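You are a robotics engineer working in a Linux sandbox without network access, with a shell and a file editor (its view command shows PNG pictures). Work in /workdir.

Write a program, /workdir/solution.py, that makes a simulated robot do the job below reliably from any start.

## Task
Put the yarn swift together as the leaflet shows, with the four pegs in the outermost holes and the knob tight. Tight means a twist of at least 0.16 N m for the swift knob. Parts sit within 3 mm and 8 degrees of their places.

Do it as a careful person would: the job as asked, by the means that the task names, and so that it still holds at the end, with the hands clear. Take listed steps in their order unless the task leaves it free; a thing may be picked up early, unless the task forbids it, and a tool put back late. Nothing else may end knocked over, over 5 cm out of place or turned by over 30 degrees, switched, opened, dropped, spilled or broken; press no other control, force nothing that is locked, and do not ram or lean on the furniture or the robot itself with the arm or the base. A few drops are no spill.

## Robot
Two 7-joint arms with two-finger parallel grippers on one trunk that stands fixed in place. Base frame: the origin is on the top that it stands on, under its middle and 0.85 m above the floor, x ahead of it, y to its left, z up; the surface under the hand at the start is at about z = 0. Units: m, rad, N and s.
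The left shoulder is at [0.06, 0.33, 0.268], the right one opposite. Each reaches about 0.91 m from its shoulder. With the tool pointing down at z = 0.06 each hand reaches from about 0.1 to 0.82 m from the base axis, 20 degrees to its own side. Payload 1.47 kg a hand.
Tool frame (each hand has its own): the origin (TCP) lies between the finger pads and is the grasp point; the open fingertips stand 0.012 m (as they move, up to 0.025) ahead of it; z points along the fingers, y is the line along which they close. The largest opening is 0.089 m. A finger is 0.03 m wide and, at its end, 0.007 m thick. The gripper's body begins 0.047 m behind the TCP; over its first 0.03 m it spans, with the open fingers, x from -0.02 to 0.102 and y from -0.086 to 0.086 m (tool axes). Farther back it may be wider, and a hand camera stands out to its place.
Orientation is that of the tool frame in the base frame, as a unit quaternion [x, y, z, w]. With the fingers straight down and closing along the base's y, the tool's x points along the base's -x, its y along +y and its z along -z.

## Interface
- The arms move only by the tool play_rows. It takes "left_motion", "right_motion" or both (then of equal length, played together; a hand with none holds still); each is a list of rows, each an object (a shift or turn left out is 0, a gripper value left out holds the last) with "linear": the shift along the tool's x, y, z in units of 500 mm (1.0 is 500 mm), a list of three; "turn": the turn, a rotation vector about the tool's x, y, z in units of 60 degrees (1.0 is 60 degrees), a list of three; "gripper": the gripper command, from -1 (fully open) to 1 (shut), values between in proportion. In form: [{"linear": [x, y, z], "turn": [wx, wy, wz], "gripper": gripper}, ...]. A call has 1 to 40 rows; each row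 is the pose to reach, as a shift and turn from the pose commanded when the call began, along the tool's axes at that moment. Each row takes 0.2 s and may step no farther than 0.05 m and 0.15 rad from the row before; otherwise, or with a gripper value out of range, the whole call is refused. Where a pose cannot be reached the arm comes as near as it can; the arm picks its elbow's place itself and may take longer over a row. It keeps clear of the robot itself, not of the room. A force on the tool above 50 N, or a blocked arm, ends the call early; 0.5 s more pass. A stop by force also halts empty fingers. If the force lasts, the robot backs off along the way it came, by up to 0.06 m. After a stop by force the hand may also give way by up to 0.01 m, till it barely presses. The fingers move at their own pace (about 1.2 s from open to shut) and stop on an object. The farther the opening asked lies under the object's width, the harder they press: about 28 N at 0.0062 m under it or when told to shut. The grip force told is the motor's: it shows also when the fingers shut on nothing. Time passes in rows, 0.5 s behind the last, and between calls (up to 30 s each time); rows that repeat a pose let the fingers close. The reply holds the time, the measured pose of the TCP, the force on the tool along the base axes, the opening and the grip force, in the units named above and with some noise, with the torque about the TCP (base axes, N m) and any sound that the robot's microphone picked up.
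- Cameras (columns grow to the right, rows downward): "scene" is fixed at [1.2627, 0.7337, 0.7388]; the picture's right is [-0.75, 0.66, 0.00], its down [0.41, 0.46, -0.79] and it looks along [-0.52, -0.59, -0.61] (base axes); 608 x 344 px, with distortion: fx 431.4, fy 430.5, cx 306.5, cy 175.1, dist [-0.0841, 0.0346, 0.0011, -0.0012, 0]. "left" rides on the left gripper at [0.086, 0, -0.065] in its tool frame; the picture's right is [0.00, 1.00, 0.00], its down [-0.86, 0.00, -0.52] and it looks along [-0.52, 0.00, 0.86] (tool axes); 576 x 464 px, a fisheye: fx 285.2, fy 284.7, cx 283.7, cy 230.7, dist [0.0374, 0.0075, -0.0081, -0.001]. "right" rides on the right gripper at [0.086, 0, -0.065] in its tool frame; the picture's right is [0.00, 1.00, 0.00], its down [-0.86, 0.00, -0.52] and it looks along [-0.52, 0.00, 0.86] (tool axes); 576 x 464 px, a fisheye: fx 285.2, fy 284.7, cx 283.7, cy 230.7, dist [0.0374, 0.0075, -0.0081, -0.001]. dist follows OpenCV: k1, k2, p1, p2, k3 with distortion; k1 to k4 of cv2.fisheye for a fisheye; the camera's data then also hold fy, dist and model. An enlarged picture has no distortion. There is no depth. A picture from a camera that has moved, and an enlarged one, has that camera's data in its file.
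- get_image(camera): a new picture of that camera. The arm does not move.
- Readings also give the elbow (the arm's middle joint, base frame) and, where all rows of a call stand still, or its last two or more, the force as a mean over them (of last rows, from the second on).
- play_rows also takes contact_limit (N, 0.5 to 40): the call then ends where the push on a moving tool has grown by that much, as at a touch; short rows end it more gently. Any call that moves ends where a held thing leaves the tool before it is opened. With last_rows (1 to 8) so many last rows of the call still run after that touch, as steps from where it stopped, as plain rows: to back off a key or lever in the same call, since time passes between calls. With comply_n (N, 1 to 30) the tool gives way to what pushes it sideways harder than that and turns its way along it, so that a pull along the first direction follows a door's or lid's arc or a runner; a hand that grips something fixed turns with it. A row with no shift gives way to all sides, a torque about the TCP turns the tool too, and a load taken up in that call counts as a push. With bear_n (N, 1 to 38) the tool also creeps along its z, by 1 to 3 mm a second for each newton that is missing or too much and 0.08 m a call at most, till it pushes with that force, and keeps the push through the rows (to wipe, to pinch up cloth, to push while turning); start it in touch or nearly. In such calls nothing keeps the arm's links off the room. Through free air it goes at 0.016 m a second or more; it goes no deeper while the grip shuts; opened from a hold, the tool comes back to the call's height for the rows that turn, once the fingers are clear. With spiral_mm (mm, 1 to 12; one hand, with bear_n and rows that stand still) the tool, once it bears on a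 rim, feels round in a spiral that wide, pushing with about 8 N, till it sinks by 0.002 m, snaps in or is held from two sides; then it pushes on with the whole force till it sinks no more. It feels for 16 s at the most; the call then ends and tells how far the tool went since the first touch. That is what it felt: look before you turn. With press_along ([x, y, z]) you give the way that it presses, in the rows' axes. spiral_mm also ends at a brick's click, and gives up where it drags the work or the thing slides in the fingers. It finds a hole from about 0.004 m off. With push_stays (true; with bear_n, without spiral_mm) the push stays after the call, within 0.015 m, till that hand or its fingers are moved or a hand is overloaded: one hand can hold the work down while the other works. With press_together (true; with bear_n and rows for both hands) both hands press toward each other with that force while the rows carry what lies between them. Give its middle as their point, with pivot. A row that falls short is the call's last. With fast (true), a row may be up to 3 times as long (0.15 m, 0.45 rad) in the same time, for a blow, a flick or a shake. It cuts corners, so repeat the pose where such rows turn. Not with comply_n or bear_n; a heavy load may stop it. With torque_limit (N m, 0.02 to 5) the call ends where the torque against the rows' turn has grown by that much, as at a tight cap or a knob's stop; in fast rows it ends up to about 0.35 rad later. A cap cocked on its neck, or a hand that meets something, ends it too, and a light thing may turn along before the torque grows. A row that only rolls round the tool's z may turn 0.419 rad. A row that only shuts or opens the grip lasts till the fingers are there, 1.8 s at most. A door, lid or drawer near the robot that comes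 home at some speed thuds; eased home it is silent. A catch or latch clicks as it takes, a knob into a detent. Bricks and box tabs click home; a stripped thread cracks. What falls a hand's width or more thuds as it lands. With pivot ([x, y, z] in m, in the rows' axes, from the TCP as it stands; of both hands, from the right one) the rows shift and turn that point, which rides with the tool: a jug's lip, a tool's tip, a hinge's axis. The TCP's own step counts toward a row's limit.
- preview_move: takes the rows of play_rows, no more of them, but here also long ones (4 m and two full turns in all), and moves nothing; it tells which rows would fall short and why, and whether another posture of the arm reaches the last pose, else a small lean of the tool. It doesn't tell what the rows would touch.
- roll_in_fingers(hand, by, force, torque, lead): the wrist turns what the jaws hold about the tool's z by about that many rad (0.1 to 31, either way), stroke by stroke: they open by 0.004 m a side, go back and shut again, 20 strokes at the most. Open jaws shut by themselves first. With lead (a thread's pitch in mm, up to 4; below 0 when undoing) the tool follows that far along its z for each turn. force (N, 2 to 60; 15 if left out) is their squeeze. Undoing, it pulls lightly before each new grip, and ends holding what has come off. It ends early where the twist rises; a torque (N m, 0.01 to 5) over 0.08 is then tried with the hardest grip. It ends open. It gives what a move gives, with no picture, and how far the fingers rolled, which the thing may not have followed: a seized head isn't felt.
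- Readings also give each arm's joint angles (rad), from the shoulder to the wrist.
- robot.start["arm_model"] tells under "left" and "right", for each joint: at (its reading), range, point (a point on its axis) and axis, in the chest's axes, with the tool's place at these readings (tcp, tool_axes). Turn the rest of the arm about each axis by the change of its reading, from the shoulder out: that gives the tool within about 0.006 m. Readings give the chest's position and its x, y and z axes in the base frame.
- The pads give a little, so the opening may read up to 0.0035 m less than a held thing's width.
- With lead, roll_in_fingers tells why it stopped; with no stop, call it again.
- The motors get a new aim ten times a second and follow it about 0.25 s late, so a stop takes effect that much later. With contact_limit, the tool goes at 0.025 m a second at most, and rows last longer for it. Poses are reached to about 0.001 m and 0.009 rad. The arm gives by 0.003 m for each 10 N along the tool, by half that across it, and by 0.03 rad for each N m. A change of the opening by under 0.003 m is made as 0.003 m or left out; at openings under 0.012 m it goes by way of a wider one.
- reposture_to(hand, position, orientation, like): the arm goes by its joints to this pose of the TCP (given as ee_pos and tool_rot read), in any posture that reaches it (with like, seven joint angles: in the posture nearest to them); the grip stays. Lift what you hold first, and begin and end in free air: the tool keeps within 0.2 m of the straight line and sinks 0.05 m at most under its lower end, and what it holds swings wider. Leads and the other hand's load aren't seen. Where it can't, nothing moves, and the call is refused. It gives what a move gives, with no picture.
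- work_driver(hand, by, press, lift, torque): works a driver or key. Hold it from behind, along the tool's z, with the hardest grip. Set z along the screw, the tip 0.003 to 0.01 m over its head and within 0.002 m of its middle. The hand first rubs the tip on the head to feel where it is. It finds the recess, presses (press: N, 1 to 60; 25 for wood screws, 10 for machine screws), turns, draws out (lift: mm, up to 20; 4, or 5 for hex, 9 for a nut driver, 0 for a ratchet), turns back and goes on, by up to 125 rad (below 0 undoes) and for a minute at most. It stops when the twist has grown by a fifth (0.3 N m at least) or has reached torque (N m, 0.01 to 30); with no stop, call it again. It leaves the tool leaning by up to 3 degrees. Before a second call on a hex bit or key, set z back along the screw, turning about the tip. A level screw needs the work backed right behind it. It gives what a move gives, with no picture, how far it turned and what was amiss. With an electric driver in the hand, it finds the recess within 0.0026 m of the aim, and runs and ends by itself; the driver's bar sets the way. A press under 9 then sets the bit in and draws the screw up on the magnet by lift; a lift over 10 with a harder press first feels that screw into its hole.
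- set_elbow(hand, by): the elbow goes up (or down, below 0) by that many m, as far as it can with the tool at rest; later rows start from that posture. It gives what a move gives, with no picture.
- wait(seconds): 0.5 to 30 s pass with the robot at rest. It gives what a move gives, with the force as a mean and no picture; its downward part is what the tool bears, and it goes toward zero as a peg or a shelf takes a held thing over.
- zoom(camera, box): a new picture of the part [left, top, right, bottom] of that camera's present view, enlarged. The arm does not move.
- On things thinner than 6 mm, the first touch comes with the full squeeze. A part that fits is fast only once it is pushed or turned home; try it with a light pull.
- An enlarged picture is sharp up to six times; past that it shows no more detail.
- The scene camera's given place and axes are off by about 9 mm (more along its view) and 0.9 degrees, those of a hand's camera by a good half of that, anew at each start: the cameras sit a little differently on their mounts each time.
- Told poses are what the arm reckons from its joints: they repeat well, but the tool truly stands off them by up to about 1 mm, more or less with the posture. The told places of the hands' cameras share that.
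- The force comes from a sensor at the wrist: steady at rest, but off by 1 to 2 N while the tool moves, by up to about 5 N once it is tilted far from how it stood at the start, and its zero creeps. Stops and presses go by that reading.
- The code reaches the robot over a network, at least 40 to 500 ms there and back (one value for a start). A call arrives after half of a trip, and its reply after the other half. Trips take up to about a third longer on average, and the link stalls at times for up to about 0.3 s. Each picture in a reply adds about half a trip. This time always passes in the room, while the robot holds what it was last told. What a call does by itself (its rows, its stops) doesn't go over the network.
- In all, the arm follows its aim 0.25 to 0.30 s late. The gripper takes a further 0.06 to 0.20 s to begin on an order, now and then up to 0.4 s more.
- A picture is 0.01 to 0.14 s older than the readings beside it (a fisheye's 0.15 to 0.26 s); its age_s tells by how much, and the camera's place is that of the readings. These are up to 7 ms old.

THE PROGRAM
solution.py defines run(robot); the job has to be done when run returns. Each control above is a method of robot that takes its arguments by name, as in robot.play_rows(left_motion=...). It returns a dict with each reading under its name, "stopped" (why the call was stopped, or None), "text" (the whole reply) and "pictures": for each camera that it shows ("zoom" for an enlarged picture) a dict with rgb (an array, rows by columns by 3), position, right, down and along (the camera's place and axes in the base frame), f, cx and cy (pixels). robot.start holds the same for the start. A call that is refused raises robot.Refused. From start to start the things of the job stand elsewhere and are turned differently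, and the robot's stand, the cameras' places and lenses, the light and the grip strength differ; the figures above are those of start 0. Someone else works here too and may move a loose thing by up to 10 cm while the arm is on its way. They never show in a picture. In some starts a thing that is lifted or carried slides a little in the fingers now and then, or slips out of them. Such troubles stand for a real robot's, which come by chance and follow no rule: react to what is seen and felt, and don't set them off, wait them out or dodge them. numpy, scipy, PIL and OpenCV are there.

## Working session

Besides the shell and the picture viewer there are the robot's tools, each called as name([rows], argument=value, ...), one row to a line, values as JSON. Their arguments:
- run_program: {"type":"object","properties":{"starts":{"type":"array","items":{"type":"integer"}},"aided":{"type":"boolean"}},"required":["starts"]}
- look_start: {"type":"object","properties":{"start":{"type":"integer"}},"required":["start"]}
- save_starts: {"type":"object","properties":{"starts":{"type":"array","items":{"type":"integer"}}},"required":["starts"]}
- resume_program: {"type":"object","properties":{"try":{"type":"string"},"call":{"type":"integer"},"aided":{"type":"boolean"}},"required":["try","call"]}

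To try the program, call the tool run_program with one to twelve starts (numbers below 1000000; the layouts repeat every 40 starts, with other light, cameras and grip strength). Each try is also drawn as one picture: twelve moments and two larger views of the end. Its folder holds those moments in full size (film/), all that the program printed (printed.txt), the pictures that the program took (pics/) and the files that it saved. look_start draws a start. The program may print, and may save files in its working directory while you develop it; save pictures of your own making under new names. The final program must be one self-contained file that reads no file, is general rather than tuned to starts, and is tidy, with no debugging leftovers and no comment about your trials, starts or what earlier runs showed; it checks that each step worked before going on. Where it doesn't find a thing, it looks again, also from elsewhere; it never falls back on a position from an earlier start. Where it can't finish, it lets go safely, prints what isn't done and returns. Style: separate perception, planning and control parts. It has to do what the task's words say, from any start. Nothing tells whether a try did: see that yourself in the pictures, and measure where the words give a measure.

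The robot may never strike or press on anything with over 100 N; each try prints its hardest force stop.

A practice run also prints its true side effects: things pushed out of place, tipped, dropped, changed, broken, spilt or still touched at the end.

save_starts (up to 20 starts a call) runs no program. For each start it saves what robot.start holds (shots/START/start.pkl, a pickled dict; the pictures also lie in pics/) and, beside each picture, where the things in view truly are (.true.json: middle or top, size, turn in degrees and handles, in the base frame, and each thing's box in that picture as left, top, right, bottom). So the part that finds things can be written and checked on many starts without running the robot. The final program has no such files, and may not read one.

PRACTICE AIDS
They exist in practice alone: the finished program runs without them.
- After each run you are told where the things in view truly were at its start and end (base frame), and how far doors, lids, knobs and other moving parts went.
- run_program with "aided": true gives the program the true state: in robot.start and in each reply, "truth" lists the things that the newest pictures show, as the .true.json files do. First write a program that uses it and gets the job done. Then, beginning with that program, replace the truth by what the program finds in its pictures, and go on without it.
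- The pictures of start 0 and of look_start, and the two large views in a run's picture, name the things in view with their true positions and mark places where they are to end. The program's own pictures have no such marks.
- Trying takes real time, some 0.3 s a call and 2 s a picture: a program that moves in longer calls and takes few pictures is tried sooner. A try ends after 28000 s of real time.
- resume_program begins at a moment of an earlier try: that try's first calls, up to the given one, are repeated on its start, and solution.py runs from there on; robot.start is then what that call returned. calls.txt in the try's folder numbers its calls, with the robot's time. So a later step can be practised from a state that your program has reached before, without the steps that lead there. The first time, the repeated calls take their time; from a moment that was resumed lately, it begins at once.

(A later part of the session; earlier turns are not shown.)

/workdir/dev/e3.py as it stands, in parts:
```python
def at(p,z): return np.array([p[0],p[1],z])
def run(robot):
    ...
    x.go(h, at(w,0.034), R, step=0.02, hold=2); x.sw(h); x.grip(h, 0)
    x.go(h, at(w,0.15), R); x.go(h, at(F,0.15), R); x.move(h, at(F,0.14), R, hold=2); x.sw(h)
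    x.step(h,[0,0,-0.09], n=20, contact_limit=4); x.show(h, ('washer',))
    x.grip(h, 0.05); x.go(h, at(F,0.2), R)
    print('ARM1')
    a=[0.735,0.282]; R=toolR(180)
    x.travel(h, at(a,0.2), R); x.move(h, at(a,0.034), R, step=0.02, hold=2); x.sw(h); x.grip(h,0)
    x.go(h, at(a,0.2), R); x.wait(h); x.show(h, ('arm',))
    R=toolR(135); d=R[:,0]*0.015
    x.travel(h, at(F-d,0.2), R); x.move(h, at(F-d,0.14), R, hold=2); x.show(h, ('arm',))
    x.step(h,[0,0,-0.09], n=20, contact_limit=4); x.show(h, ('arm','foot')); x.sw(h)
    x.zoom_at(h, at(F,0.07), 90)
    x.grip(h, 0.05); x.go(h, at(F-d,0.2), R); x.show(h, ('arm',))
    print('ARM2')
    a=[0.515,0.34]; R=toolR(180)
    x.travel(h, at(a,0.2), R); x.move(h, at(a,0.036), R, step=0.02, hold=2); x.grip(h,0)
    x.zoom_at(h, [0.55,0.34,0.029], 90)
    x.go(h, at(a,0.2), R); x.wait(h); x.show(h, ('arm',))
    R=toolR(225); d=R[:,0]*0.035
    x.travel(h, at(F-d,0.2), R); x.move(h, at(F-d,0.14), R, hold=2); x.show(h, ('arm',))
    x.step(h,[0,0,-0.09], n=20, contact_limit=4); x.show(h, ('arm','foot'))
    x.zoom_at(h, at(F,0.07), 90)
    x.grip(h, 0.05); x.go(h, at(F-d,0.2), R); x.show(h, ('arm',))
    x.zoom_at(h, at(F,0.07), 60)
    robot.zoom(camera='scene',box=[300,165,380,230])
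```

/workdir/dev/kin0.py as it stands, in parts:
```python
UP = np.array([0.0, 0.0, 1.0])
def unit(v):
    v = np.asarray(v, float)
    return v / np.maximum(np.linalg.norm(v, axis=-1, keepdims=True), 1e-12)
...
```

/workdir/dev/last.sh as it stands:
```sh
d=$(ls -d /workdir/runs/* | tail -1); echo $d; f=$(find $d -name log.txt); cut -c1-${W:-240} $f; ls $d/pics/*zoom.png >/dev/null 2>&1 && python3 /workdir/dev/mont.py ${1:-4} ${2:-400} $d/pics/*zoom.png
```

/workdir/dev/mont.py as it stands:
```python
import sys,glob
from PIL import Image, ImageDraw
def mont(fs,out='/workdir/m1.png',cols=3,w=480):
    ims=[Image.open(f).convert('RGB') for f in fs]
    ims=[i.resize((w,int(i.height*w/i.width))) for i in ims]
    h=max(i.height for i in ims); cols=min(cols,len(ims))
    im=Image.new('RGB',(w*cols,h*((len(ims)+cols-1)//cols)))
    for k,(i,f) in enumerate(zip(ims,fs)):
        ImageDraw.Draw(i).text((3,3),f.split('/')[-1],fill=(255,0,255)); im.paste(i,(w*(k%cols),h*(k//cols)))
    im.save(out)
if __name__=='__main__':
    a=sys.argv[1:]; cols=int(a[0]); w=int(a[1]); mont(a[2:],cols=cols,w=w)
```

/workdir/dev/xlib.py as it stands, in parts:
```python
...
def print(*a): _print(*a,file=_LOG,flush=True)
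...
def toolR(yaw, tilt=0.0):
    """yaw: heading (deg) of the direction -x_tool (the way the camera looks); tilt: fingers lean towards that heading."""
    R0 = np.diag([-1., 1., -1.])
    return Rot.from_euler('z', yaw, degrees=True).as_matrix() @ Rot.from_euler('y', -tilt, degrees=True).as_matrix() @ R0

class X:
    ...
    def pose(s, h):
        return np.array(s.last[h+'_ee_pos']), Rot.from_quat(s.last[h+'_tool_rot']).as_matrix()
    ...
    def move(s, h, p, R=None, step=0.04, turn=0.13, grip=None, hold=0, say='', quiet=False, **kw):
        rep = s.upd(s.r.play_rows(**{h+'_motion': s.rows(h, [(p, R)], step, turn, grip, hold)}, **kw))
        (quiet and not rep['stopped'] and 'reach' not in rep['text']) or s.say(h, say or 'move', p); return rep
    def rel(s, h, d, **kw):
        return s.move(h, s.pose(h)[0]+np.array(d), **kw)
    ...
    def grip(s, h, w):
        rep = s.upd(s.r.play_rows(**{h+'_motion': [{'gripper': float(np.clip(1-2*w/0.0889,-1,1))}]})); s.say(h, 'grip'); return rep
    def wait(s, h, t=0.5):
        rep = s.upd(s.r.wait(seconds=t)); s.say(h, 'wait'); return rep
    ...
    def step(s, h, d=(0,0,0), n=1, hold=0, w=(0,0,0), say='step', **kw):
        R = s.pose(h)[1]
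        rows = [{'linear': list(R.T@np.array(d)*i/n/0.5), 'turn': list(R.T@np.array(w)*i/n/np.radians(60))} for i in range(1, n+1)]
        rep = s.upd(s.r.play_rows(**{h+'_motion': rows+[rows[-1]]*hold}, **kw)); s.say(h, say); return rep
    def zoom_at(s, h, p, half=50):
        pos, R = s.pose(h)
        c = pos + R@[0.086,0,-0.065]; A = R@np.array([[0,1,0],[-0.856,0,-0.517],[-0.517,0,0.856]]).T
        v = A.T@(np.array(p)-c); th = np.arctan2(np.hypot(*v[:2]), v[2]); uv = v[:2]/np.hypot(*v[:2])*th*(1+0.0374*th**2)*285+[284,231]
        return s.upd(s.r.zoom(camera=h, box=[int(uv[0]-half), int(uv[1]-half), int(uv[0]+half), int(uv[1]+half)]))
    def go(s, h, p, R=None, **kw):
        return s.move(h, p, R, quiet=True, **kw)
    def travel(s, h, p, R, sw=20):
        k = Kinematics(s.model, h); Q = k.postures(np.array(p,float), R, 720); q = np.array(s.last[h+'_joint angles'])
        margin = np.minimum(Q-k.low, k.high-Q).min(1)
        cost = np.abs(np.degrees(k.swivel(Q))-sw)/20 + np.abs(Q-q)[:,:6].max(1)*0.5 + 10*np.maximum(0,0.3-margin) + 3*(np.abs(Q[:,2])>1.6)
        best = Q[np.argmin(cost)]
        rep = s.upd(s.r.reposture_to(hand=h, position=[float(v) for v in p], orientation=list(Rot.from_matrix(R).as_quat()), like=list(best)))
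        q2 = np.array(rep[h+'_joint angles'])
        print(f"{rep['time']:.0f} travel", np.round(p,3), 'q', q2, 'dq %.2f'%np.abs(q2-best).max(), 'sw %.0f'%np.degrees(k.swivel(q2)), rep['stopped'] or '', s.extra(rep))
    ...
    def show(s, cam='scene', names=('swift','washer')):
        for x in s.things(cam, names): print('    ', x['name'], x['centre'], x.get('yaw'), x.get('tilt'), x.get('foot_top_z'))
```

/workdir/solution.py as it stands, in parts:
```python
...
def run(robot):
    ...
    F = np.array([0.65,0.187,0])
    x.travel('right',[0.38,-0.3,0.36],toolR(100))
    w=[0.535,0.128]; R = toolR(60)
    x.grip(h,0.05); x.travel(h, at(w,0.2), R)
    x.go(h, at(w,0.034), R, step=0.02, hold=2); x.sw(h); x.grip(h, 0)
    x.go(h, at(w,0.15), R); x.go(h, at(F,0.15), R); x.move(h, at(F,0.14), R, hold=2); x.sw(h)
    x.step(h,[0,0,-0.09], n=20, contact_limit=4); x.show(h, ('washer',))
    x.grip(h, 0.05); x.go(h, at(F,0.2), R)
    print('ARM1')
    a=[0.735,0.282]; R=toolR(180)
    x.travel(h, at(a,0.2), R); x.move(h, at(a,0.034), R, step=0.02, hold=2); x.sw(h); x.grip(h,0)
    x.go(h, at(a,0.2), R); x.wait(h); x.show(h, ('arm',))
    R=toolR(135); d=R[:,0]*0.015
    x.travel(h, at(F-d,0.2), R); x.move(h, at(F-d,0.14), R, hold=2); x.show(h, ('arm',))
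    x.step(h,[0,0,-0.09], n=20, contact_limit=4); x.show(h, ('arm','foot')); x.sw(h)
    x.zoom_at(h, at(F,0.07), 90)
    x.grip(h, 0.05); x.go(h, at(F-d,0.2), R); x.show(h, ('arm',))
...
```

View /workdir/m1.png

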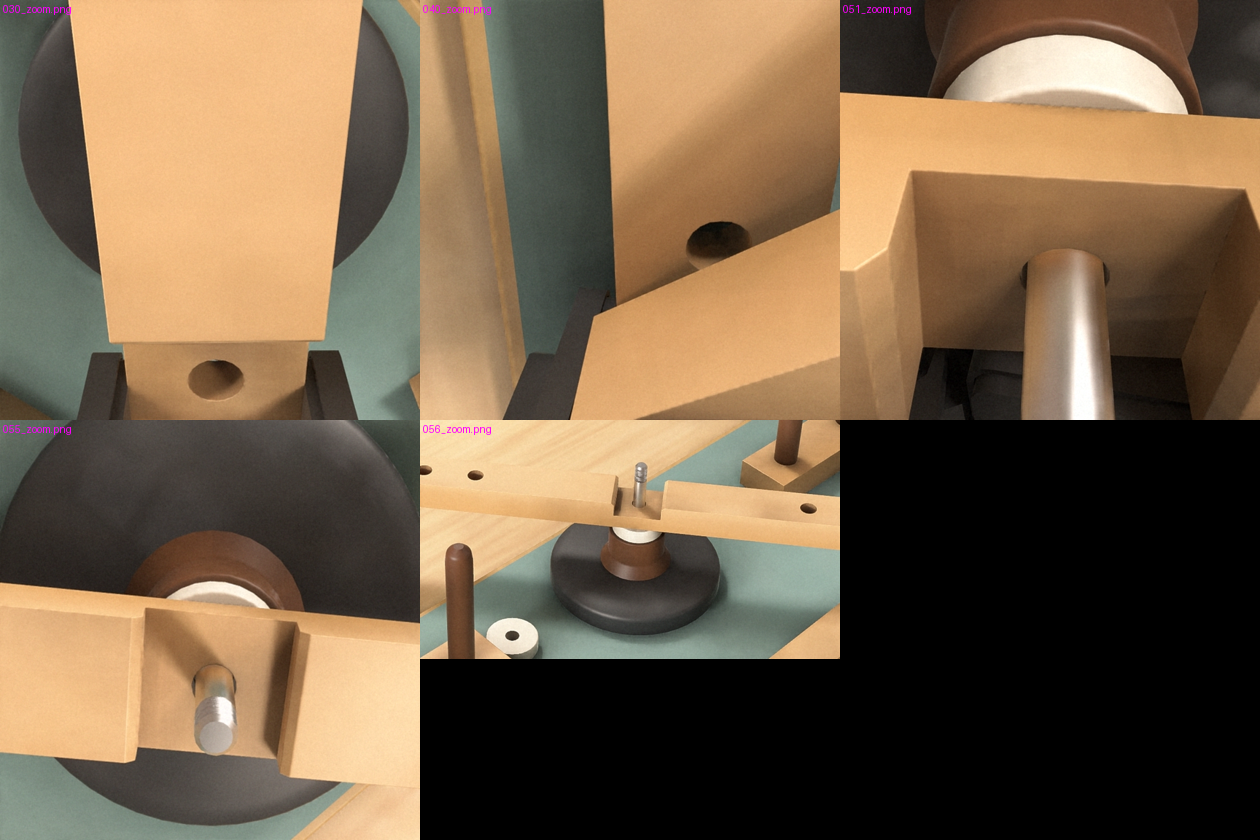

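```bash
cd /workdir && python3 - <<'E'
s=open('dev/e3.py').read()
s=s.replace("R=toolR(135); d=R[:,0]*0.015","R=toolR(225); d=R[:,0]*0.015").replace("R=toolR(225); d=R[:,0]*0.035","R=toolR(135); d=R[:,0]*0.035")
s=s.replace("x.zoom_at(h, [0.55,0.34,0.029], 90)","").replace("x.zoom_at(h, at(F,0.07), 60)\n    robot.zoom(camera='scene',box=[300,165,380,230])","")
s=s.replace("x.step(h,[0,0,-0.09], n=20, contact_limit=4); x.show(h, ('arm','foot'))","x.step(h,[0,0,-0.06], n=20, contact_limit=8); x.show(h, ('arm',))")
s+='''
    print('WASHER2')
    w=[0.758,0.182]; R=toolR(180,-10)
    x.travel(h, at(w,0.2), toolR(90)); R=toolR(90)
    x.zoom_at(h, at(F,0.07), 60)
    x.move(h, at(w,0.034), R, step=0.02, hold=2, contact_limit=8); x.grip(h, 0)
    x.go(h, at(w,0.15), R); x.show(h, ('washer','arm'))
'''
open('dev/e3.py','w').write(s)
E
cat dev/xlib.py dev/kin0.py dev/e3.py > solution.py
```

```text
(no output)
```

run_program(starts=[0], aided=true)

```text
start 0: the program crashed; ended at 68 s after 42 calls; force stops 0; side effects: none; picture: runs/009_start0/film.png
truly, at the start (base frame, m): swift arm middle [0.75, 0.282, 0.019], turned 180.0 degrees; swift arm middle [0.55, 0.34, 0.019], turned -180.0 degrees; nylon washer middle [0.758, 0.182, 0.014], turned 127.0 degrees; nylon washer middle [0.535, 0.128, 0.014], turned 162.0 degrees; swift peg middle [0.875, 0.187, 0.071], turned 180.0 degrees; swift peg middle [0.805, 0.187, 0.071], turned 180.0 degrees; swift peg middle [0.495, 0.187, 0.071], turned 180.0 degrees; swift peg middle [0.425, 0.187, 0.071], turned 180.0 degrees; swift knob middle [0.407, 0.237, 0.021], turned 35.0 degrees; label printer power switch middle [0.44, -0.19, 0.073], turned to -7.0 degrees (shut -7.0, open 7.0); parcel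 scale tare button middle [0.555, -0.164, 0.019], slid to -0.0 (shut 0.0, open 0.002); label printer print button middle [0.345, -0.19, 0.07], slid to -0.0 (shut 0.0, open 0.002); label printer lid middle [0.39, -0.266, 0.095], turned to -0.0 degrees (shut 0.0, open 100.0); parcel scale middle [0.61, -0.25, 0.009], turned 180.0 degrees; label printer middle [0.39, -0.205, 0.034], turned -180.0 degrees; swift foot middle [0.65, 0.187, 0.058], turned -180.0 degrees
truly, at the end (base frame, m): swift arm middle [0.65, 0.187, 0.074], turned -135.0 degrees; swift arm middle [0.65, 0.187, 0.074], turned 135.0 degrees; nylon washer middle [0.758, 0.182, 0.014], turned 127.0 degrees; swift peg middle [0.875, 0.187, 0.071], turned -180.0 degrees; swift peg middle [0.805, 0.187, 0.071], turned -180.0 degrees; swift peg middle [0.495, 0.187, 0.071], turned -180.0 degrees; swift peg middle [0.425, 0.187, 0.071], turned -180.0 degrees; swift knob middle [0.407, 0.237, 0.021], turned 35.0 degrees; swift foot middle [0.65, 0.187, 0.058], turned -180.0 degrees; swift kit board middle [0.65, 0.242, 0.016], turned -180.0 degrees; label printer lid middle [0.39, -0.266, 0.095], turned to -0.0 degrees (shut 0.0, open 100.0); label printer plug middle [0.23, -0.399, 0.12], turned -180.0 degrees; label printer print button middle [0.345, -0.19, 0.07], slid to -0.0 (shut 0.0, open 0.002); label printer power switch middle [0.44, -0.19, 0.073], turned to -7.0 degrees (shut -7.0, open 7.0); label printer middle [0.39, -0.205, 0.034], turned -180.0 degrees; label printer cord middle [0.286, -0.369, 0.022]
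truly, parts that move: label printer power switch turns from -7 (shut) to 7 (open) degrees: -7 at the start, -7 to -7 on the way, -7 at the end; parcel scale tare button slides from 0 (shut) to 2 (open) mm: -0 at the start, -0 to -0 on the way, -0 at the end; label printer print button slides from 0 (shut) to 2 (open) mm: -0 at the start, -0 to -0 on the way, -0 at the end; label printer lid turns from 0 (shut) to 100 (open) degrees: -0 at the start, -0 to -0 on the way, -0 at the end; work table second drawer slides from 0 (shut) to 296 (open) mm: 0 at the start, 0 to 0 on the way, 0 at the end; work table third drawer slides from 0 (shut) to 296 (open) mm: 0 at the start, 0 to 0 on the way, 0 at the end
Traceback (most recent call last):
  File "solution.py", line 199, in run
    x.travel(h, at(w,0.2), toolR(90)); R=toolR(90)
    ~~~~~~~~^^^^^^^^^^^^^^^^^^^^^^^^^
  File "solution.py", line 72, in travel
    best = Q[np.argmin(cost)]
             ~~~~~~~~~^^^^^^
ValueError: attempt to get argmin of an empty sequence
```

```bash
cd /workdir; W=150 sh dev/last.sh 3 420 | grep -v travel | tail -32; wc -l $(ls -d /workdir/runs/* | tail -1)/calls.txt
```

```text
30 move pos=[0.7348, 0.2819, 0.0346] err=[-0.2 -0.1  0.6] F=[-0.1, 0.0, 0.2] M=[0.01, -0.02, 0.0] w=0.0504 g=0.1 stop=None 
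   q [-0.169, 0.991, 0.396, 1.164, -0.379, 1.056, 0.25] sw 19
31 grip pos=[0.7348, 0.282, 0.0347]  F=[-0.1, 0.2, 0.4] M=[-0.01, -0.01, 0.0] w=0.03 g=28.0 stop=None 
34 wait pos=[0.7347, 0.2819, 0.1997]  F=[-0.2, 0.0, -1.4] M=[0.0, 0.0, -0.01] w=0.03 g=28.1 stop=None 
     swift arm [0.75, 0.282, 0.184] 180.0 0 [0.174, 0.194]
     swift arm [0.55, 0.34, 0.019] -180.0 180 [0.009, 0.029]
38 move pos=[0.6397, 0.1763, 0.1392] err=[ 0.3 -0.1 -0.8] F=[0.0, -0.1, -1.1] M=[0.0, 0.01, 0.0] w=0.03 g=28.0 stop=None 
     swift arm [0.65, 0.187, 0.124] -135.0 0 [0.113, 0.135]
     swift arm [0.55, 0.34, 0.019] -180.0 180 [0.009, 0.029]
41 step pos=[0.6399, 0.1767, 0.1188]  F=[-0.2, -0.2, -1.7] M=[-0.02, 0.02, 0.0] w=0.03 g=27.8 stop=stopped in row 10 (left hand): the force on the too
     swift arm [0.651, 0.187, 0.105] -135.0 0 [0.094, 0.116]
     swift arm [0.55, 0.34, 0.019] -180.0 180 [0.009, 0.029]
   q [-0.176, 0.614, 0.548, 1.606, -0.363, 1.026, 1.272] sw 18
42 grip pos=[0.6399, 0.1764, 0.1201]  F=[0.2, 0.1, 0.4] M=[-0.01, 0.03, 0.0] w=0.0496 g=0.0 stop=None 
     swift arm [0.65, 0.187, 0.074] -135.0 0 [0.064, 0.084]
     swift arm [0.55, 0.34, 0.019] -180.0 180 [0.009, 0.029]
ARM2
50 move pos=[0.5153, 0.3405, 0.0365] err=[0.3 0.5 0.5] F=[-0.1, -0.2, 0.6] M=[0.03, -0.01, 0.0] w=0.0496 g=0.1 stop=None 
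52 grip pos=[0.5153, 0.3405, 0.0366]  F=[0.2, 0.1, 1.3] M=[0.01, -0.05, 0.02] w=0.03 g=28.0 stop=None 
54 wait pos=[0.5155, 0.3408, 0.2001]  F=[0.1, 0.0, -1.2] M=[0.0, 0.06, 0.0] w=0.03 g=28.1 stop=None 
     swift arm [0.65, 0.187, 0.074] -135.0 0 [0.064, 0.084]
     swift arm [0.55, 0.341, 0.182] -180.0 180 [0.171, 0.194]
60 move pos=[0.6244, 0.2111, 0.1393] err=[-0.9 -0.6 -0.7] F=[0.2, 0.1, -1.2] M=[0.01, 0.07, 0.0] w=0.03 g=27.2 stop=None 
     swift arm [0.65, 0.187, 0.074] -135.0 0 [0.064, 0.084]
     swift arm [0.649, 0.186, 0.116] 135.0 176 [0.091, 0.141]
64 step pos=[0.6253, 0.2109, 0.0977]  F=[-0.3, -0.1, 0.2] M=[-0.04, 0.0, -0.02] w=0.03 g=27.8 stop=stopped in row 17 (left hand): the force on the too
     swift arm [0.65, 0.187, 0.074] -135.0 0 [0.064, 0.084]
     swift arm [0.65, 0.186, 0.075] 135.0 176 [0.052, 0.098]
66 grip pos=[0.6252, 0.211, 0.0977]  F=[0.1, 0.2, 0.5] M=[-0.03, 0.0, 0.0] w=0.0504 g=0.1 stop=None 
     swift arm [0.65, 0.187, 0.074] -135.0 0 [0.064, 0.084]
     swift arm [0.65, 0.187, 0.074] 135.0 180 [0.063, 0.085]
WASHER2
42 /workdir/runs/009_start0/calls.txt
```

View /workdir/m1.png

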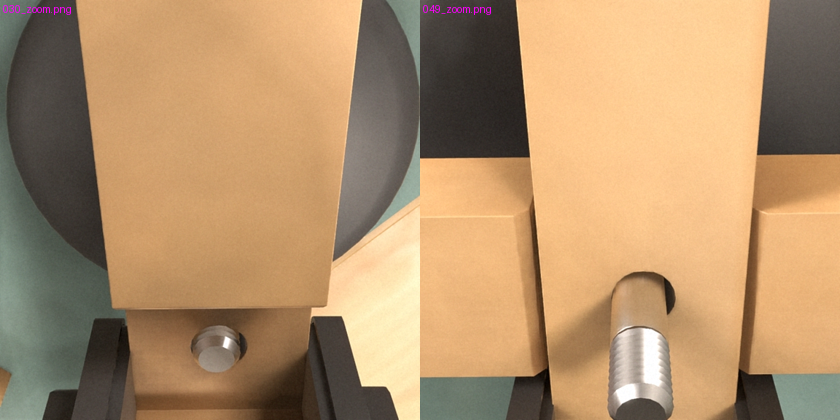

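```bash
cd /workdir && cat > dev/e5.py <<'E'
def at(p,z): return np.array([p[0],p[1],z])
def run(robot):
    x = X(robot); h='left'; x.wait(h)
    F = np.array([0.65,0.187,0])
    x.rel(h,[0,0,0.07]); p=[0.425,0.187]; R=toolR(135)
    x.travel(h, at(p,0.2), R); x.move(h, at(p,0.115), R, step=0.02, hold=2); x.grip(h,0)
    for i in range(3): x.step(h,[0,0,0.004], n=2, hold=2)
    x.step(h,[0,0,0.13], n=6); x.show(h,('peg',))
    x.zoom_at(h, x.pose(h)[0]-[0,0,0.09], 50)
    H = F+0.18*np.array([-1,1,0])/2**0.5
    x.go(h, at(H,0.25), R); x.move(h, at(H,0.2), R, hold=2)
    x.zoom_at(h, at(H,0.09), 50)
    for i in range(1): x.step(h,[0,0,-0.05], n=25, contact_limit=4); x.show(h,('peg','arm','foot'))
    for i in range(5): x.step(h,[0,0,-0.0015], n=2, hold=2)
    x.show(h,('peg','arm','foot'))
    x.zoom_at(h, at(H,0.09), 50)
    x.step(h,[0,0,0.006], n=3)
    x.grip(h,0.04); x.step(h,[0,0,0.06], n=3);  x.show(h,('peg','arm','foot'))
    x.zoom_at(h, at(p,0.03), 50)
E
cat dev/xlib.py dev/kin0.py dev/e5.py > solution.py
```

```text
(no output)
```

resume_program(try="009_start0", call=42, aided=true)

```text
start 0: the program ran to its end; ended at 105 s after 28 calls; force stops 0; side effects: none; picture: runs/010_start0/film.png
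truly, at the start (base frame, m): swift arm middle [0.75, 0.282, 0.019], turned 180.0 degrees; swift arm middle [0.55, 0.34, 0.019], turned -180.0 degrees; nylon washer middle [0.758, 0.182, 0.014], turned 127.0 degrees; nylon washer middle [0.535, 0.128, 0.014], turned 162.0 degrees; swift peg middle [0.875, 0.187, 0.071], turned 180.0 degrees; swift peg middle [0.805, 0.187, 0.071], turned 180.0 degrees; swift peg middle [0.495, 0.187, 0.071], turned 180.0 degrees; swift peg middle [0.425, 0.187, 0.071], turned 180.0 degrees; swift knob middle [0.407, 0.237, 0.021], turned 35.0 degrees; label printer power switch middle [0.44, -0.19, 0.073], turned to -7.0 degrees (shut -7.0, open 7.0); parcel scale tare button middle [0.555, -0.164, 0.019], slid to -0.0 (shut 0.0, open 0.002); label printer print button middle [0.345, -0.19, 0.07], slid to -0.0 (shut 0.0, open 0.002); label printer lid middle [0.39, -0.266, 0.095], turned to -0.0 degrees (shut 0.0, open 100.0); parcel scale middle [0.61, -0.25, 0.009], turned 180.0 degrees; label printer middle [0.39, -0.205, 0.034], turned -180.0 degrees; swift foot middle [0.65, 0.187, 0.058], turned -180.0 degrees
truly, at the end (base frame, m): swift arm middle [0.651, 0.186, 0.074], turned -135.0 degrees; swift arm middle [0.65, 0.186, 0.074], turned 135.0 degrees; nylon washer middle [0.758, 0.182, 0.014], turned 127.0 degrees; swift peg middle [0.875, 0.187, 0.071], turned -180.0 degrees; swift peg middle [0.805, 0.187, 0.071], turned -180.0 degrees; swift peg middle [0.495, 0.187, 0.071], turned -180.0 degrees; swift peg middle [0.522, 0.315, 0.117], turned -180.0 degrees; swift knob middle [0.407, 0.237, 0.021], turned 35.0 degrees; swift kit board middle [0.65, 0.242, 0.016], turned -180.0 degrees; swift foot middle [0.65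, 0.187, 0.058], turned 180.0 degrees; label printer lid middle [0.39, -0.266, 0.095], turned to -0.0 degrees (shut 0.0, open 100.0); label printer plug middle [0.23, -0.399, 0.12], turned -180.0 degrees; label printer print button middle [0.345, -0.19, 0.07], slid to -0.0 (shut 0.0, open 0.002); label printer power switch middle [0.44, -0.19, 0.073], turned to -7.0 degrees (shut -7.0, open 7.0); label printer middle [0.39, -0.205, 0.034], turned -180.0 degrees; label printer cord middle [0.286, -0.369, 0.022]
truly, parts that move: label printer power switch turns from -7 (shut) to 7 (open) degrees: -7 at the start, -7 to -7 on the way, -7 at the end; parcel scale tare button slides from 0 (shut) to 2 (open) mm: -0 at the start, -0 to -0 on the way, -0 at the end; label printer print button slides from 0 (shut) to 2 (open) mm: -0 at the start, -0 to -0 on the way, -0 at the end; label printer lid turns from 0 (shut) to 100 (open) degrees: -0 at the start, -0 to -0 on the way, -0 at the end; work table second drawer slides from 0 (shut) to 296 (open) mm: 0 at the start, 0 to 0 on the way, 0 at the end; work table third drawer slides from 0 (shut) to 296 (open) mm: 0 at the start, 0 to 0 on the way, 0 at the end; eyelet press lever turns from 0 (shut) to 50 (open) degrees: -0 at the start, -0 to -0 on the way, -0 at the end; eyelet press ram slides from 0 (shut) to 22 (open) mm: -0 at the start, -0 to -0 on the way, -0 at the end
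```

```bash
cd /workdir; W=150 sh dev/last.sh 4 420 | grep -v "travel\|peg \[0.8\|peg \[0.495"
```

```text
/workdir/runs/010_start0
69 wait pos=[0.625, 0.211, 0.1999]  F=[0.3, 0.0, 0.2] M=[0.0, 0.04, 0.0] w=0.0504 g=0.1 stop=None 
70 move pos=[0.6247, 0.2109, 0.2705] err=[-0.3 -0.1  0.6] F=[0.5, -0.1, 0.9] M=[0.02, 0.08, 0.01] w=0.0504 g=0.1 stop=None 
75 move pos=[0.4263, 0.1873, 0.115] err=[1.3 0.3 0. ] F=[0.0, 0.0, 0.3] M=[0.01, -0.01, 0.01] w=0.0504 g=0.0 stop=None 
77 grip pos=[0.4263, 0.1872, 0.115]  F=[0.0, 0.1, 0.2] M=[-0.02, 0.01, 0.0] w=0.0168 g=27.9 stop=None 
78 step pos=[0.4255, 0.1866, 0.1188]  F=[0.5, 0.0, -0.1] M=[0.0, 0.08, 0.0] w=0.0168 g=28.2 stop=None 
80 step pos=[0.4255, 0.1866, 0.1228]  F=[0.2, 0.0, -0.2] M=[0.01, 0.03, 0.0] w=0.0168 g=27.5 stop=None 
81 step pos=[0.4256, 0.1867, 0.1271]  F=[0.1, -0.1, 0.1] M=[0.02, 0.01, 0.0] w=0.0168 g=28.1 stop=None 
83 step pos=[0.4252, 0.1867, 0.258]  F=[0.4, -0.2, 0.3] M=[0.03, 0.07, 0.0] w=0.0168 g=27.5 stop=None 
     swift peg [0.425, 0.187, 0.214] -180.0 0 [0.157, 0.27]
87 move pos=[0.5222, 0.3142, 0.1991] err=[-0.5 -0.1 -0.9] F=[0.1, -0.3, 0.6] M=[0.05, 0.02, 0.01] w=0.0168 g=28.3 stop=None 
93 step pos=[0.5225, 0.3146, 0.15]  F=[-0.5, 0.7, 2.9] M=[0.0, -0.03, 0.04] w=0.0168 g=27.9 stop=None 
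     swift arm [0.65, 0.186, 0.074] -135.0 0 [0.064, 0.084]
     swift arm [0.65, 0.186, 0.075] 135.0 174 [0.043, 0.108]
     swift peg [0.522, 0.314, 0.105] 180.0 2 [0.049, 0.162]
     swift foot [0.65, 0.187, 0.058] -180.0 0 [0.009, 0.107]
94 step pos=[0.5223, 0.3146, 0.1488]  F=[-1.5, 1.7, 3.6] M=[-0.03, -0.05, 0.02] w=0.0168 g=28.0 stop=None 
96 step pos=[0.5218, 0.3146, 0.1481]  F=[-1.4, 1.7, 4.5] M=[0.0, -0.03, 0.05] w=0.0168 g=27.8 stop=None 
97 step pos=[0.5221, 0.3153, 0.147]  F=[-3.3, 3.0, 6.1] M=[-0.01, -0.02, 0.01] w=0.0168 g=27.6 stop=None 
99 step pos=[0.522, 0.3155, 0.1457]  F=[-3.7, 3.5, 6.8] M=[-0.02, -0.04, 0.01] w=0.0168 g=27.5 stop=None 
100 step pos=[0.5219, 0.3158, 0.1448]  F=[-4.1, 3.6, 7.6] M=[-0.04, -0.03, -0.01] w=0.0168 g=27.1 stop=None 
     swift arm [0.651, 0.186, 0.074] -135.0 1 [0.064, 0.084]
     swift arm [0.65, 0.186, 0.076] 135.0 172 [0.037, 0.115]
     swift peg [0.522, 0.315, 0.1] 180.0 4 [0.043, 0.157]
     swift foot [0.65, 0.187, 0.058] 180.0 0 [0.009, 0.107]
102 step pos=[0.5218, 0.3148, 0.1481]  F=[-1.6, 1.3, 1.3] M=[0.25, 0.12, 0.0] w=0.0168 g=27.3 stop=None 
103 grip pos=[0.5224, 0.3144, 0.1481]  F=[0.0, 0.1, 0.3] M=[-0.01, -0.01, 0.0] w=0.0396 g=0.0 stop=None 
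105 step pos=[0.5225, 0.3143, 0.2078]  F=[0.0, 0.0, 0.8] M=[0.01, 0.02, 0.01] w=0.0396 g=0.1 stop=None 
     swift arm [0.651, 0.186, 0.074] -135.0 0 [0.064, 0.084]
     swift arm [0.65, 0.186, 0.074] 135.0 178 [0.057, 0.091]
     swift peg [0.522, 0.315, 0.117] -180.0 2 [0.06, 0.174]
     swift foot [0.65, 0.187, 0.058] 180.0 0 [0.009, 0.107]
```

View /workdir/m1.png

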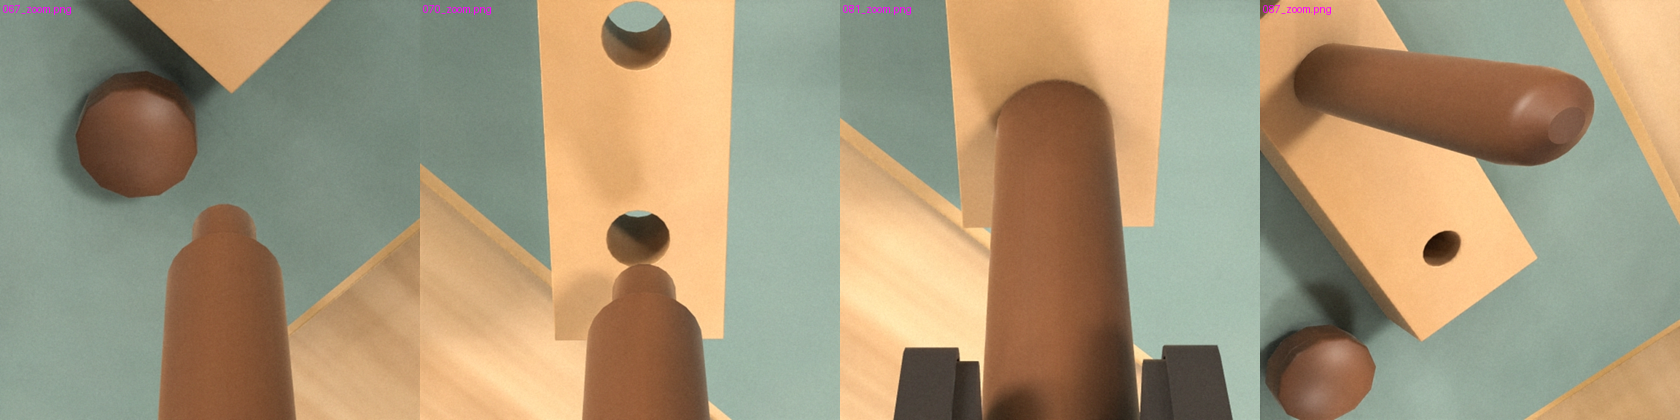

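```bash
cd /workdir && cat > dev/e6.py <<'E'
import pickle
def run(robot):
    x = X(robot); h='left'
    x.travel('right',[0.38,-0.3,0.36],toolR(100))
    c = robot.start['pictures']['scene']; P=np.array([0.62,0.3,0.17])
    v = unit(P-[0,0,-0.08]-c['position']); z = unit(-UP - v*(v@-UP)); out=[]
    def shot(tag):
        p,R = x.pose(h); q=p-R[:,2]*0.08-c['position']; uv=np.array([q@c['right'],q@c['down']])/(q@c['along'])*c['f']+[c['cx'],c['cy']]
        r=robot.zoom(camera='scene',box=[int(uv[0]-110),int(uv[1]-65),int(uv[0]+110),int(uv[1]+65)]); out.append((tag,p,R,x.last[h+'_width'],r['pictures']['zoom'],x.last[h+'_joint angles']))
    x.grip(h,0.05)
    R=np.stack([-v,np.cross(z,-v),z],1); x.travel(h,P,R); shot('front')
    x.grip(h,0.02); shot('front'); x.grip(h,0.0889); shot('front'); x.grip(h,0.05)
    R=np.stack([np.cross(v,z),v,z],1); x.travel(h,P,R); shot('side')
    pickle.dump(out,open('grip.pkl','wb'))
E
cat dev/xlib.py dev/kin0.py dev/e6.py > solution.py
```

```text
(no output)
```

run_program(starts=[0], aided=true)

```text
start 0: the program ran to its end; ended at 21 s after 11 calls; force stops 0; side effects: none; picture: runs/011_start0/film.png
truly, at the start (base frame, m): swift arm middle [0.75, 0.282, 0.019], turned 180.0 degrees; swift arm middle [0.55, 0.34, 0.019], turned -180.0 degrees; nylon washer middle [0.758, 0.182, 0.014], turned 127.0 degrees; nylon washer middle [0.535, 0.128, 0.014], turned 162.0 degrees; swift peg middle [0.875, 0.187, 0.071], turned 180.0 degrees; swift peg middle [0.805, 0.187, 0.071], turned 180.0 degrees; swift peg middle [0.495, 0.187, 0.071], turned 180.0 degrees; swift peg middle [0.425, 0.187, 0.071], turned 180.0 degrees; swift knob middle [0.407, 0.237, 0.021], turned 35.0 degrees; label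 printer power switch middle [0.44, -0.19, 0.073], turned to -7.0 degrees (shut -7.0, open 7.0); parcel scale tare button middle [0.555, -0.164, 0.019], slid to -0.0 (shut 0.0, open 0.002); label printer print button middle [0.345, -0.19, 0.07], slid to -0.0 (shut 0.0, open 0.002); label printer lid middle [0.39, -0.266, 0.095], turned to -0.0 degrees (shut 0.0, open 100.0); parcel scale middle [0.61, -0.25, 0.009], turned 180.0 degrees; label printer middle [0.39, -0.205, 0.034], turned -180.0 degrees; swift foot middle [0.65, 0.187, 0.058], turned -180.0 degrees
truly, at the end (base frame, m): swift arm middle [0.75, 0.282, 0.019], turned 180.0 degrees; swift arm middle [0.55, 0.34, 0.019], turned -180.0 degrees; nylon washer middle [0.758, 0.182, 0.014], turned 127.0 degrees; nylon washer middle [0.535, 0.128, 0.014], turned 162.0 degrees; swift peg middle [0.875, 0.187, 0.071], turned 180.0 degrees; swift peg middle [0.805, 0.187, 0.071], turned 180.0 degrees; swift peg middle [0.495, 0.187, 0.071], turned 180.0 degrees; swift peg middle [0.425, 0.187, 0.071], turned 180.0 degrees; swift knob middle [0.407, 0.237, 0.021], turned 35.0 degrees; swift kit board middle [0.65, 0.242, 0.016], turned -180.0 degrees; swift foot middle [0.65, 0.187, 0.058], turned -180.0 degrees; label printer lid middle [0.39, -0.266, 0.095], turned to -0.0 degrees (shut 0.0, open 100.0); label printer plug middle [0.23, -0.399, 0.12], turned -180.0 degrees; label printer print button middle [0.345, -0.19, 0.07], slid to -0.0 (shut 0.0, open 0.002); label printer power switch middle [0.44, -0.19, 0.073], turned to -7.0 degrees (shut -7.0, open 7.0); label printer middle [0.39, -0.205, 0.034], turned -180.0 degrees
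truly, parts that move: label printer power switch turns from -7 (shut) to 7 (open) degrees: -7 at the start, -7 to -7 on the way, -7 at the end; parcel scale tare button slides from 0 (shut) to 2 (open) mm: -0 at the start, -0 to -0 on the way, -0 at the end; label printer print button slides from 0 (shut) to 2 (open) mm: -0 at the start, -0 to -0 on the way, -0 at the end; label printer lid turns from 0 (shut) to 100 (open) degrees: -0 at the start, -0 to -0 on the way, -0 at the end
```

```bash
cd /workdir; d=$(ls -d runs/* | tail -1); cat > dev/t_grip.py <<E
import pickle,numpy as np,cv2,glob
out=pickle.load(open(glob.glob('$d/**/grip.pkl',recursive=True)[0],'rb'))
ims=[]
for tag,p,R,w,c,q in out:
    ax=R[:,1] if tag=='front' else R[:,0]
    S=3.2
    u,v=np.meshgrid((np.arange(int(220*S))/S-110)/1000,(np.arange(int(270*S))/S-230)/1000)
    X=p+u[...,None]*ax+v[...,None]*R[:,2]-c['position']
    d=X@c['along']; im=cv2.remap(c['rgb'],(X@c['right']/d*c['f']+c['cx']).astype('f4'),(X@c['down']/d*c['f']+c['cy']).astype('f4'),cv2.INTER_CUBIC)
    im=(255*(im/255.)**0.7).astype('u1')
    for a in range(-100,101,20):
        x=int((a+110)*S); im[::3,x]=(0,0,255); cv2.putText(im,str(a),(x-12,12),0,0.4,(255,0,0))
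    for a in range(-220,41,20):
        y=int((a+230)*S); im[y,::3]=(0,0,255); cv2.putText(im,str(a),(0,y),0,0.4,(255,0,0))
    ims.append(im)
cv2.imwrite('m1.png',np.hstack([ims[0],ims[1],ims[3]])[...,::-1])
E
python3 dev/t_grip.py
```

```text
Traceback (most recent call last):
  File "/workdir/dev/t_grip.py", line 14, in <module>
    y=int((a+230)*S); im[y,::3]=(0,0,255); cv2.putText(im,str(a),(0,y),0,0.4,(255,0,0))
                      ~~^^^^^^^
IndexError: index 864 is out of bounds for axis 0 with size 864
```

View /workdir/m1.png

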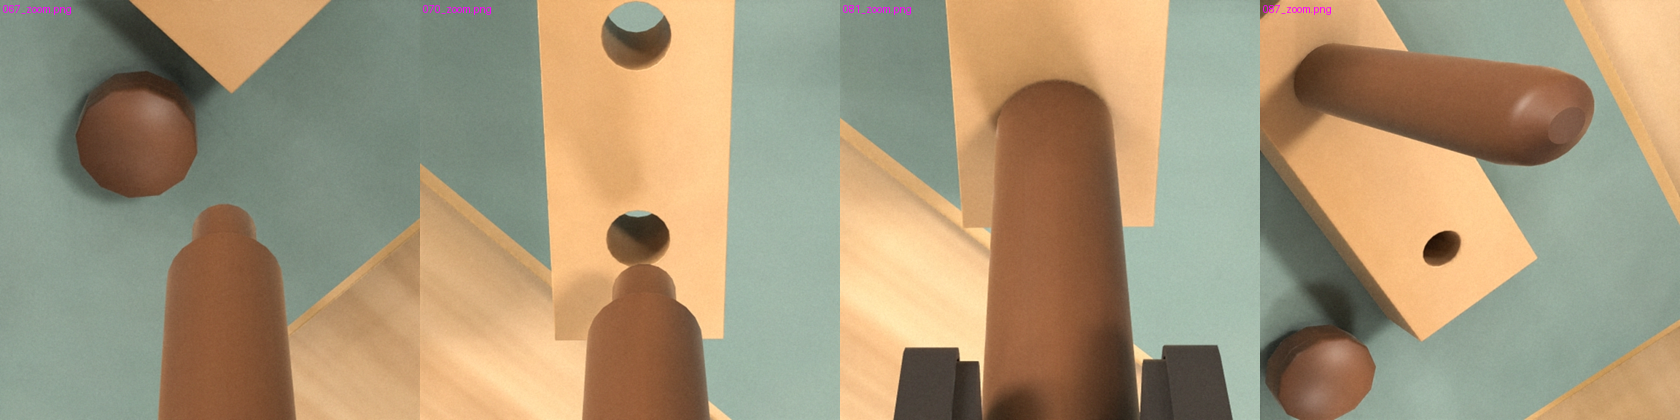

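```bash
cd /workdir; sed -i 's/range(-220,41,20)/range(-220,21,20)/' dev/t_grip.py; python3 dev/t_grip.py
```

```text
(no output)
```

View /workdir/m1.png

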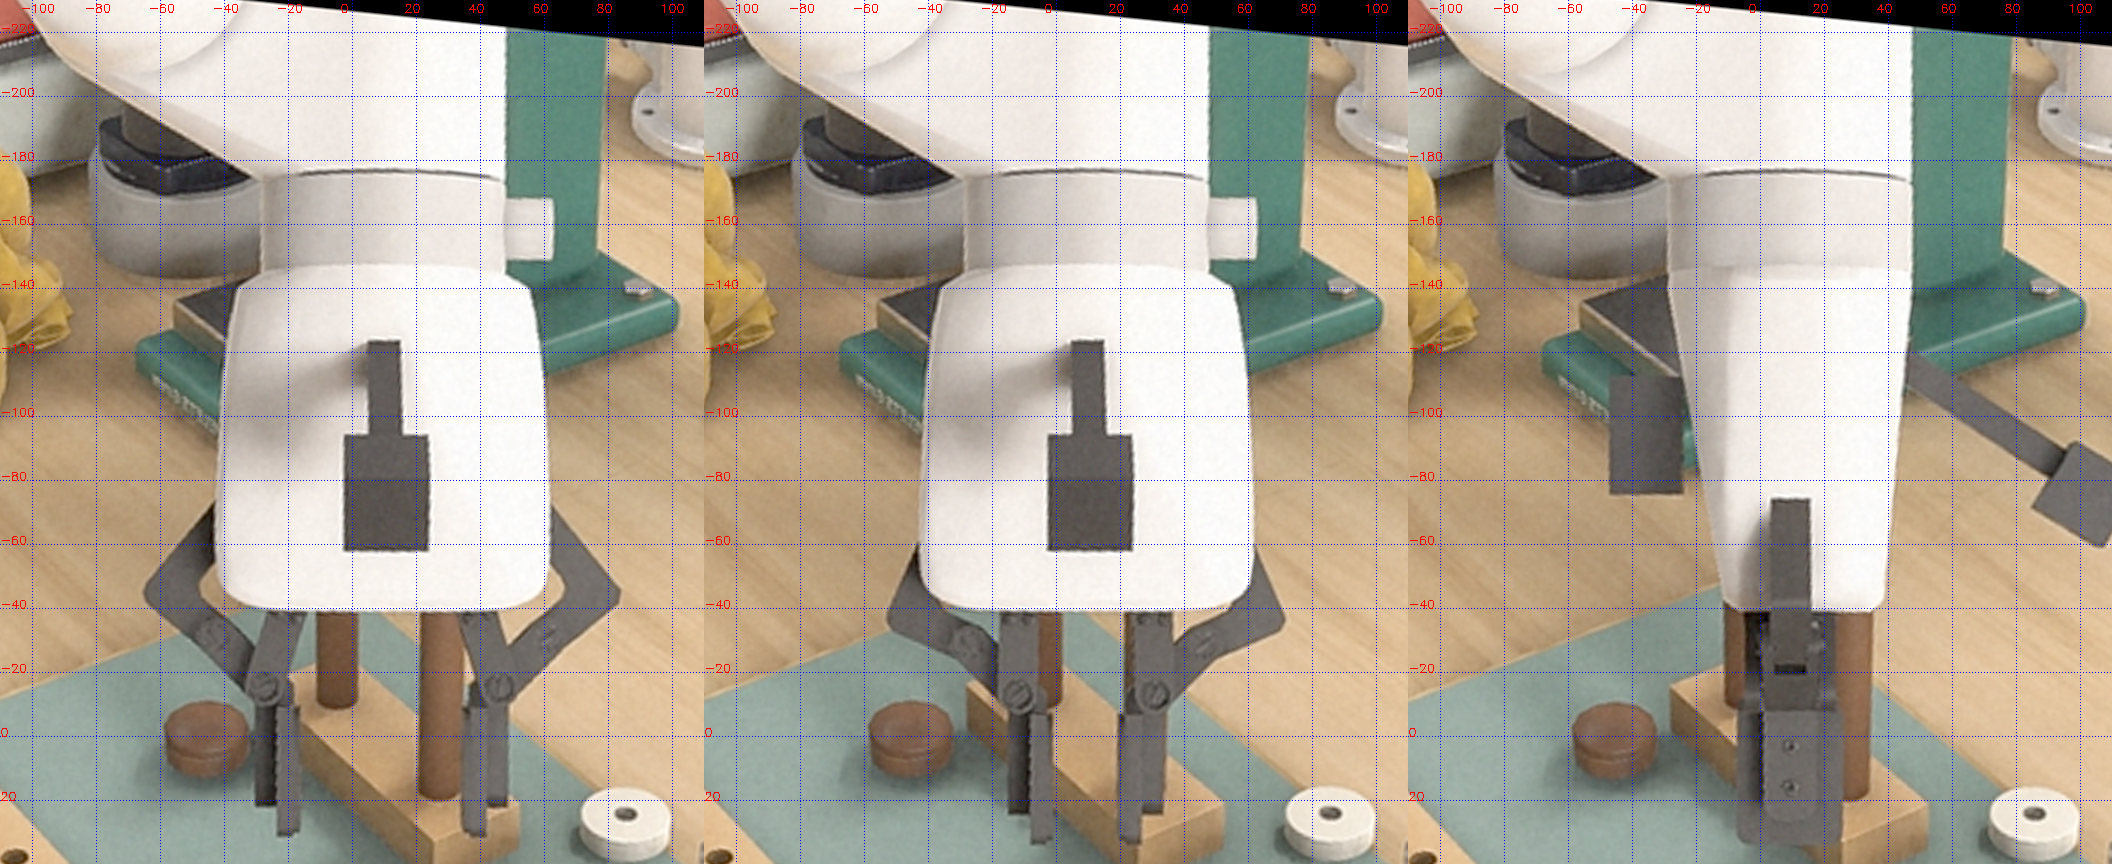

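```bash
cd /workdir && cat > dev/e7.py <<'E'
def at(p,z): return np.array([p[0],p[1],z])
def run(robot):
    x = X(robot); h='left'
    F = np.array([0.65,0.187,0])
    x.travel('right',[0.38,-0.3,0.36],toolR(100))
    w=[0.758,0.182,0.0135]; R = toolR(35,12); o=-R[:,2]*0.0205
    x.grip(h,0.05); x.travel(h, at(w,0.18)+o-[0.02,0,0], R); x.go(h, at(w,0.1)+o, R)
    x.move(h, w+o, R, step=0.02, hold=2,contact_limit=8); x.grip(h, 0)
    x.go(h, at(w,0.15)+o, R); x.go(h, at(F,0.15)+o, R); x.move(h, at(F,0.12)+o, R, hold=2); x.show(h, ('washer',))
    x.step(h,[0,0,-0.06], n=20, contact_limit=6); x.show(h, ('washer',))
    x.grip(h, 0.05); x.go(h, at(F,0.2), R)
    print('ARM1')
    a=[0.75,0.282]; R=toolR(180)
    x.travel(h, at(a,0.2), R); x.move(h, at(a,0.034), R, step=0.02, hold=2); x.grip(h,0)
    x.go(h, at(a,0.2), R); R=toolR(225)
    x.travel(h, at(F,0.2), R); x.move(h, at(F,0.14), R, hold=2); x.show(h, ('arm',))
    x.step(h,[0,0,-0.06], n=20, contact_limit=10); x.show(h, ('arm',))
    x.grip(h, 0.05); x.go(h, at(F,0.2), R)
    print('ARM2')
    a=[0.55,0.34]; R=toolR(180)
    x.travel(h, at(a,0.2), R); x.move(h, at(a,0.0445), R, step=0.02, hold=2); x.grip(h,0)
    x.go(h, at(a,0.2), R); R=toolR(135)
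    x.travel(h, at(F,0.2), R); x.move(h, at(F,0.15), R, hold=2); x.show(h, ('arm',))
    x.step(h,[0,0,-0.06], n=20, contact_limit=10); x.show(h, ('arm',))
    x.grip(h, 0.05); x.go(h, at(F,0.2), R); x.show(h, ('arm',))
    print('WASHER2')
    w=[0.535,0.128]; R = toolR(45)
    x.travel(h, at(w,0.2), R)
    x.move(h, at(w,0.034), R, step=0.02, hold=2,contact_limit=6)
    x.step(h,[0,0,0.1],n=3); x.show(h, ('arm','washer'))
E
python3 - <<'E'
s=open('/workdir/dev/e7.py').read()
# stage the second washer on a free spot before the cross is built
s=s.replace("    print('ARM1')","""    w=[0.535,0.128]; R = toolR(60); x.travel(h, at(w,0.2), R); x.go(h, at(w,0.034), R, step=0.02, hold=2); x.grip(h,0)
    x.go(h, at(w,0.15), R); w=[0.42,0.05]; x.go(h, at(w,0.15), R); x.go(h, at(w,0.026), R, step=0.02, hold=2); x.grip(h,0.05); x.go(h, at(w,0.2), R)
    print('ARM1')""")
s=s[:s.index("    w=[0.535,0.128]; R = toolR(45)")]+'''    w=[0.42,0.05]; R = toolR(60); x.travel(h, at(w,0.2), R); x.go(h, at(w,0.025), R, step=0.02, hold=2); x.grip(h,0)
    x.go(h, at(w,0.17), R); x.go(h, at(F,0.17), R); x.move(h, at(F,0.14), R, hold=2)
    x.step(h,[0,0,-0.04], n=20, contact_limit=8); x.grip(h, 0.05); x.go(h, at(F,0.2), R); x.show(h, ('washer',))
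    x.zoom_at(h, at(F,0.1), 40)
    print('KNOB')
    w=[0.407,0.237]; R = toolR(270); x.travel(h, at(w,0.2), R); x.zoom_at(h, at(w,0.02), 40); x.move(h, at(w,0.038), R, step=0.02, hold=2,contact_limit=8); x.grip(h,0)
    x.go(h, at(w,0.2), R); x.zoom_at(h, at(w,0.18), 70); R=toolR(180); x.travel(h, at(F,0.2), R); x.move(h, at(F,0.145), R, hold=2); x.show(h, ('knob',))
    robot.zoom(camera='scene',box=[310,150,380,200])
    x.step(h,[0,0,-0.03], n=20, contact_limit=5); x.show(h, ('knob',))
'''
open('/workdir/dev/e7.py','w').write(s)
E
cat dev/xlib.py dev/kin0.py dev/e7.py > solution.py
```

```text
(no output)
```

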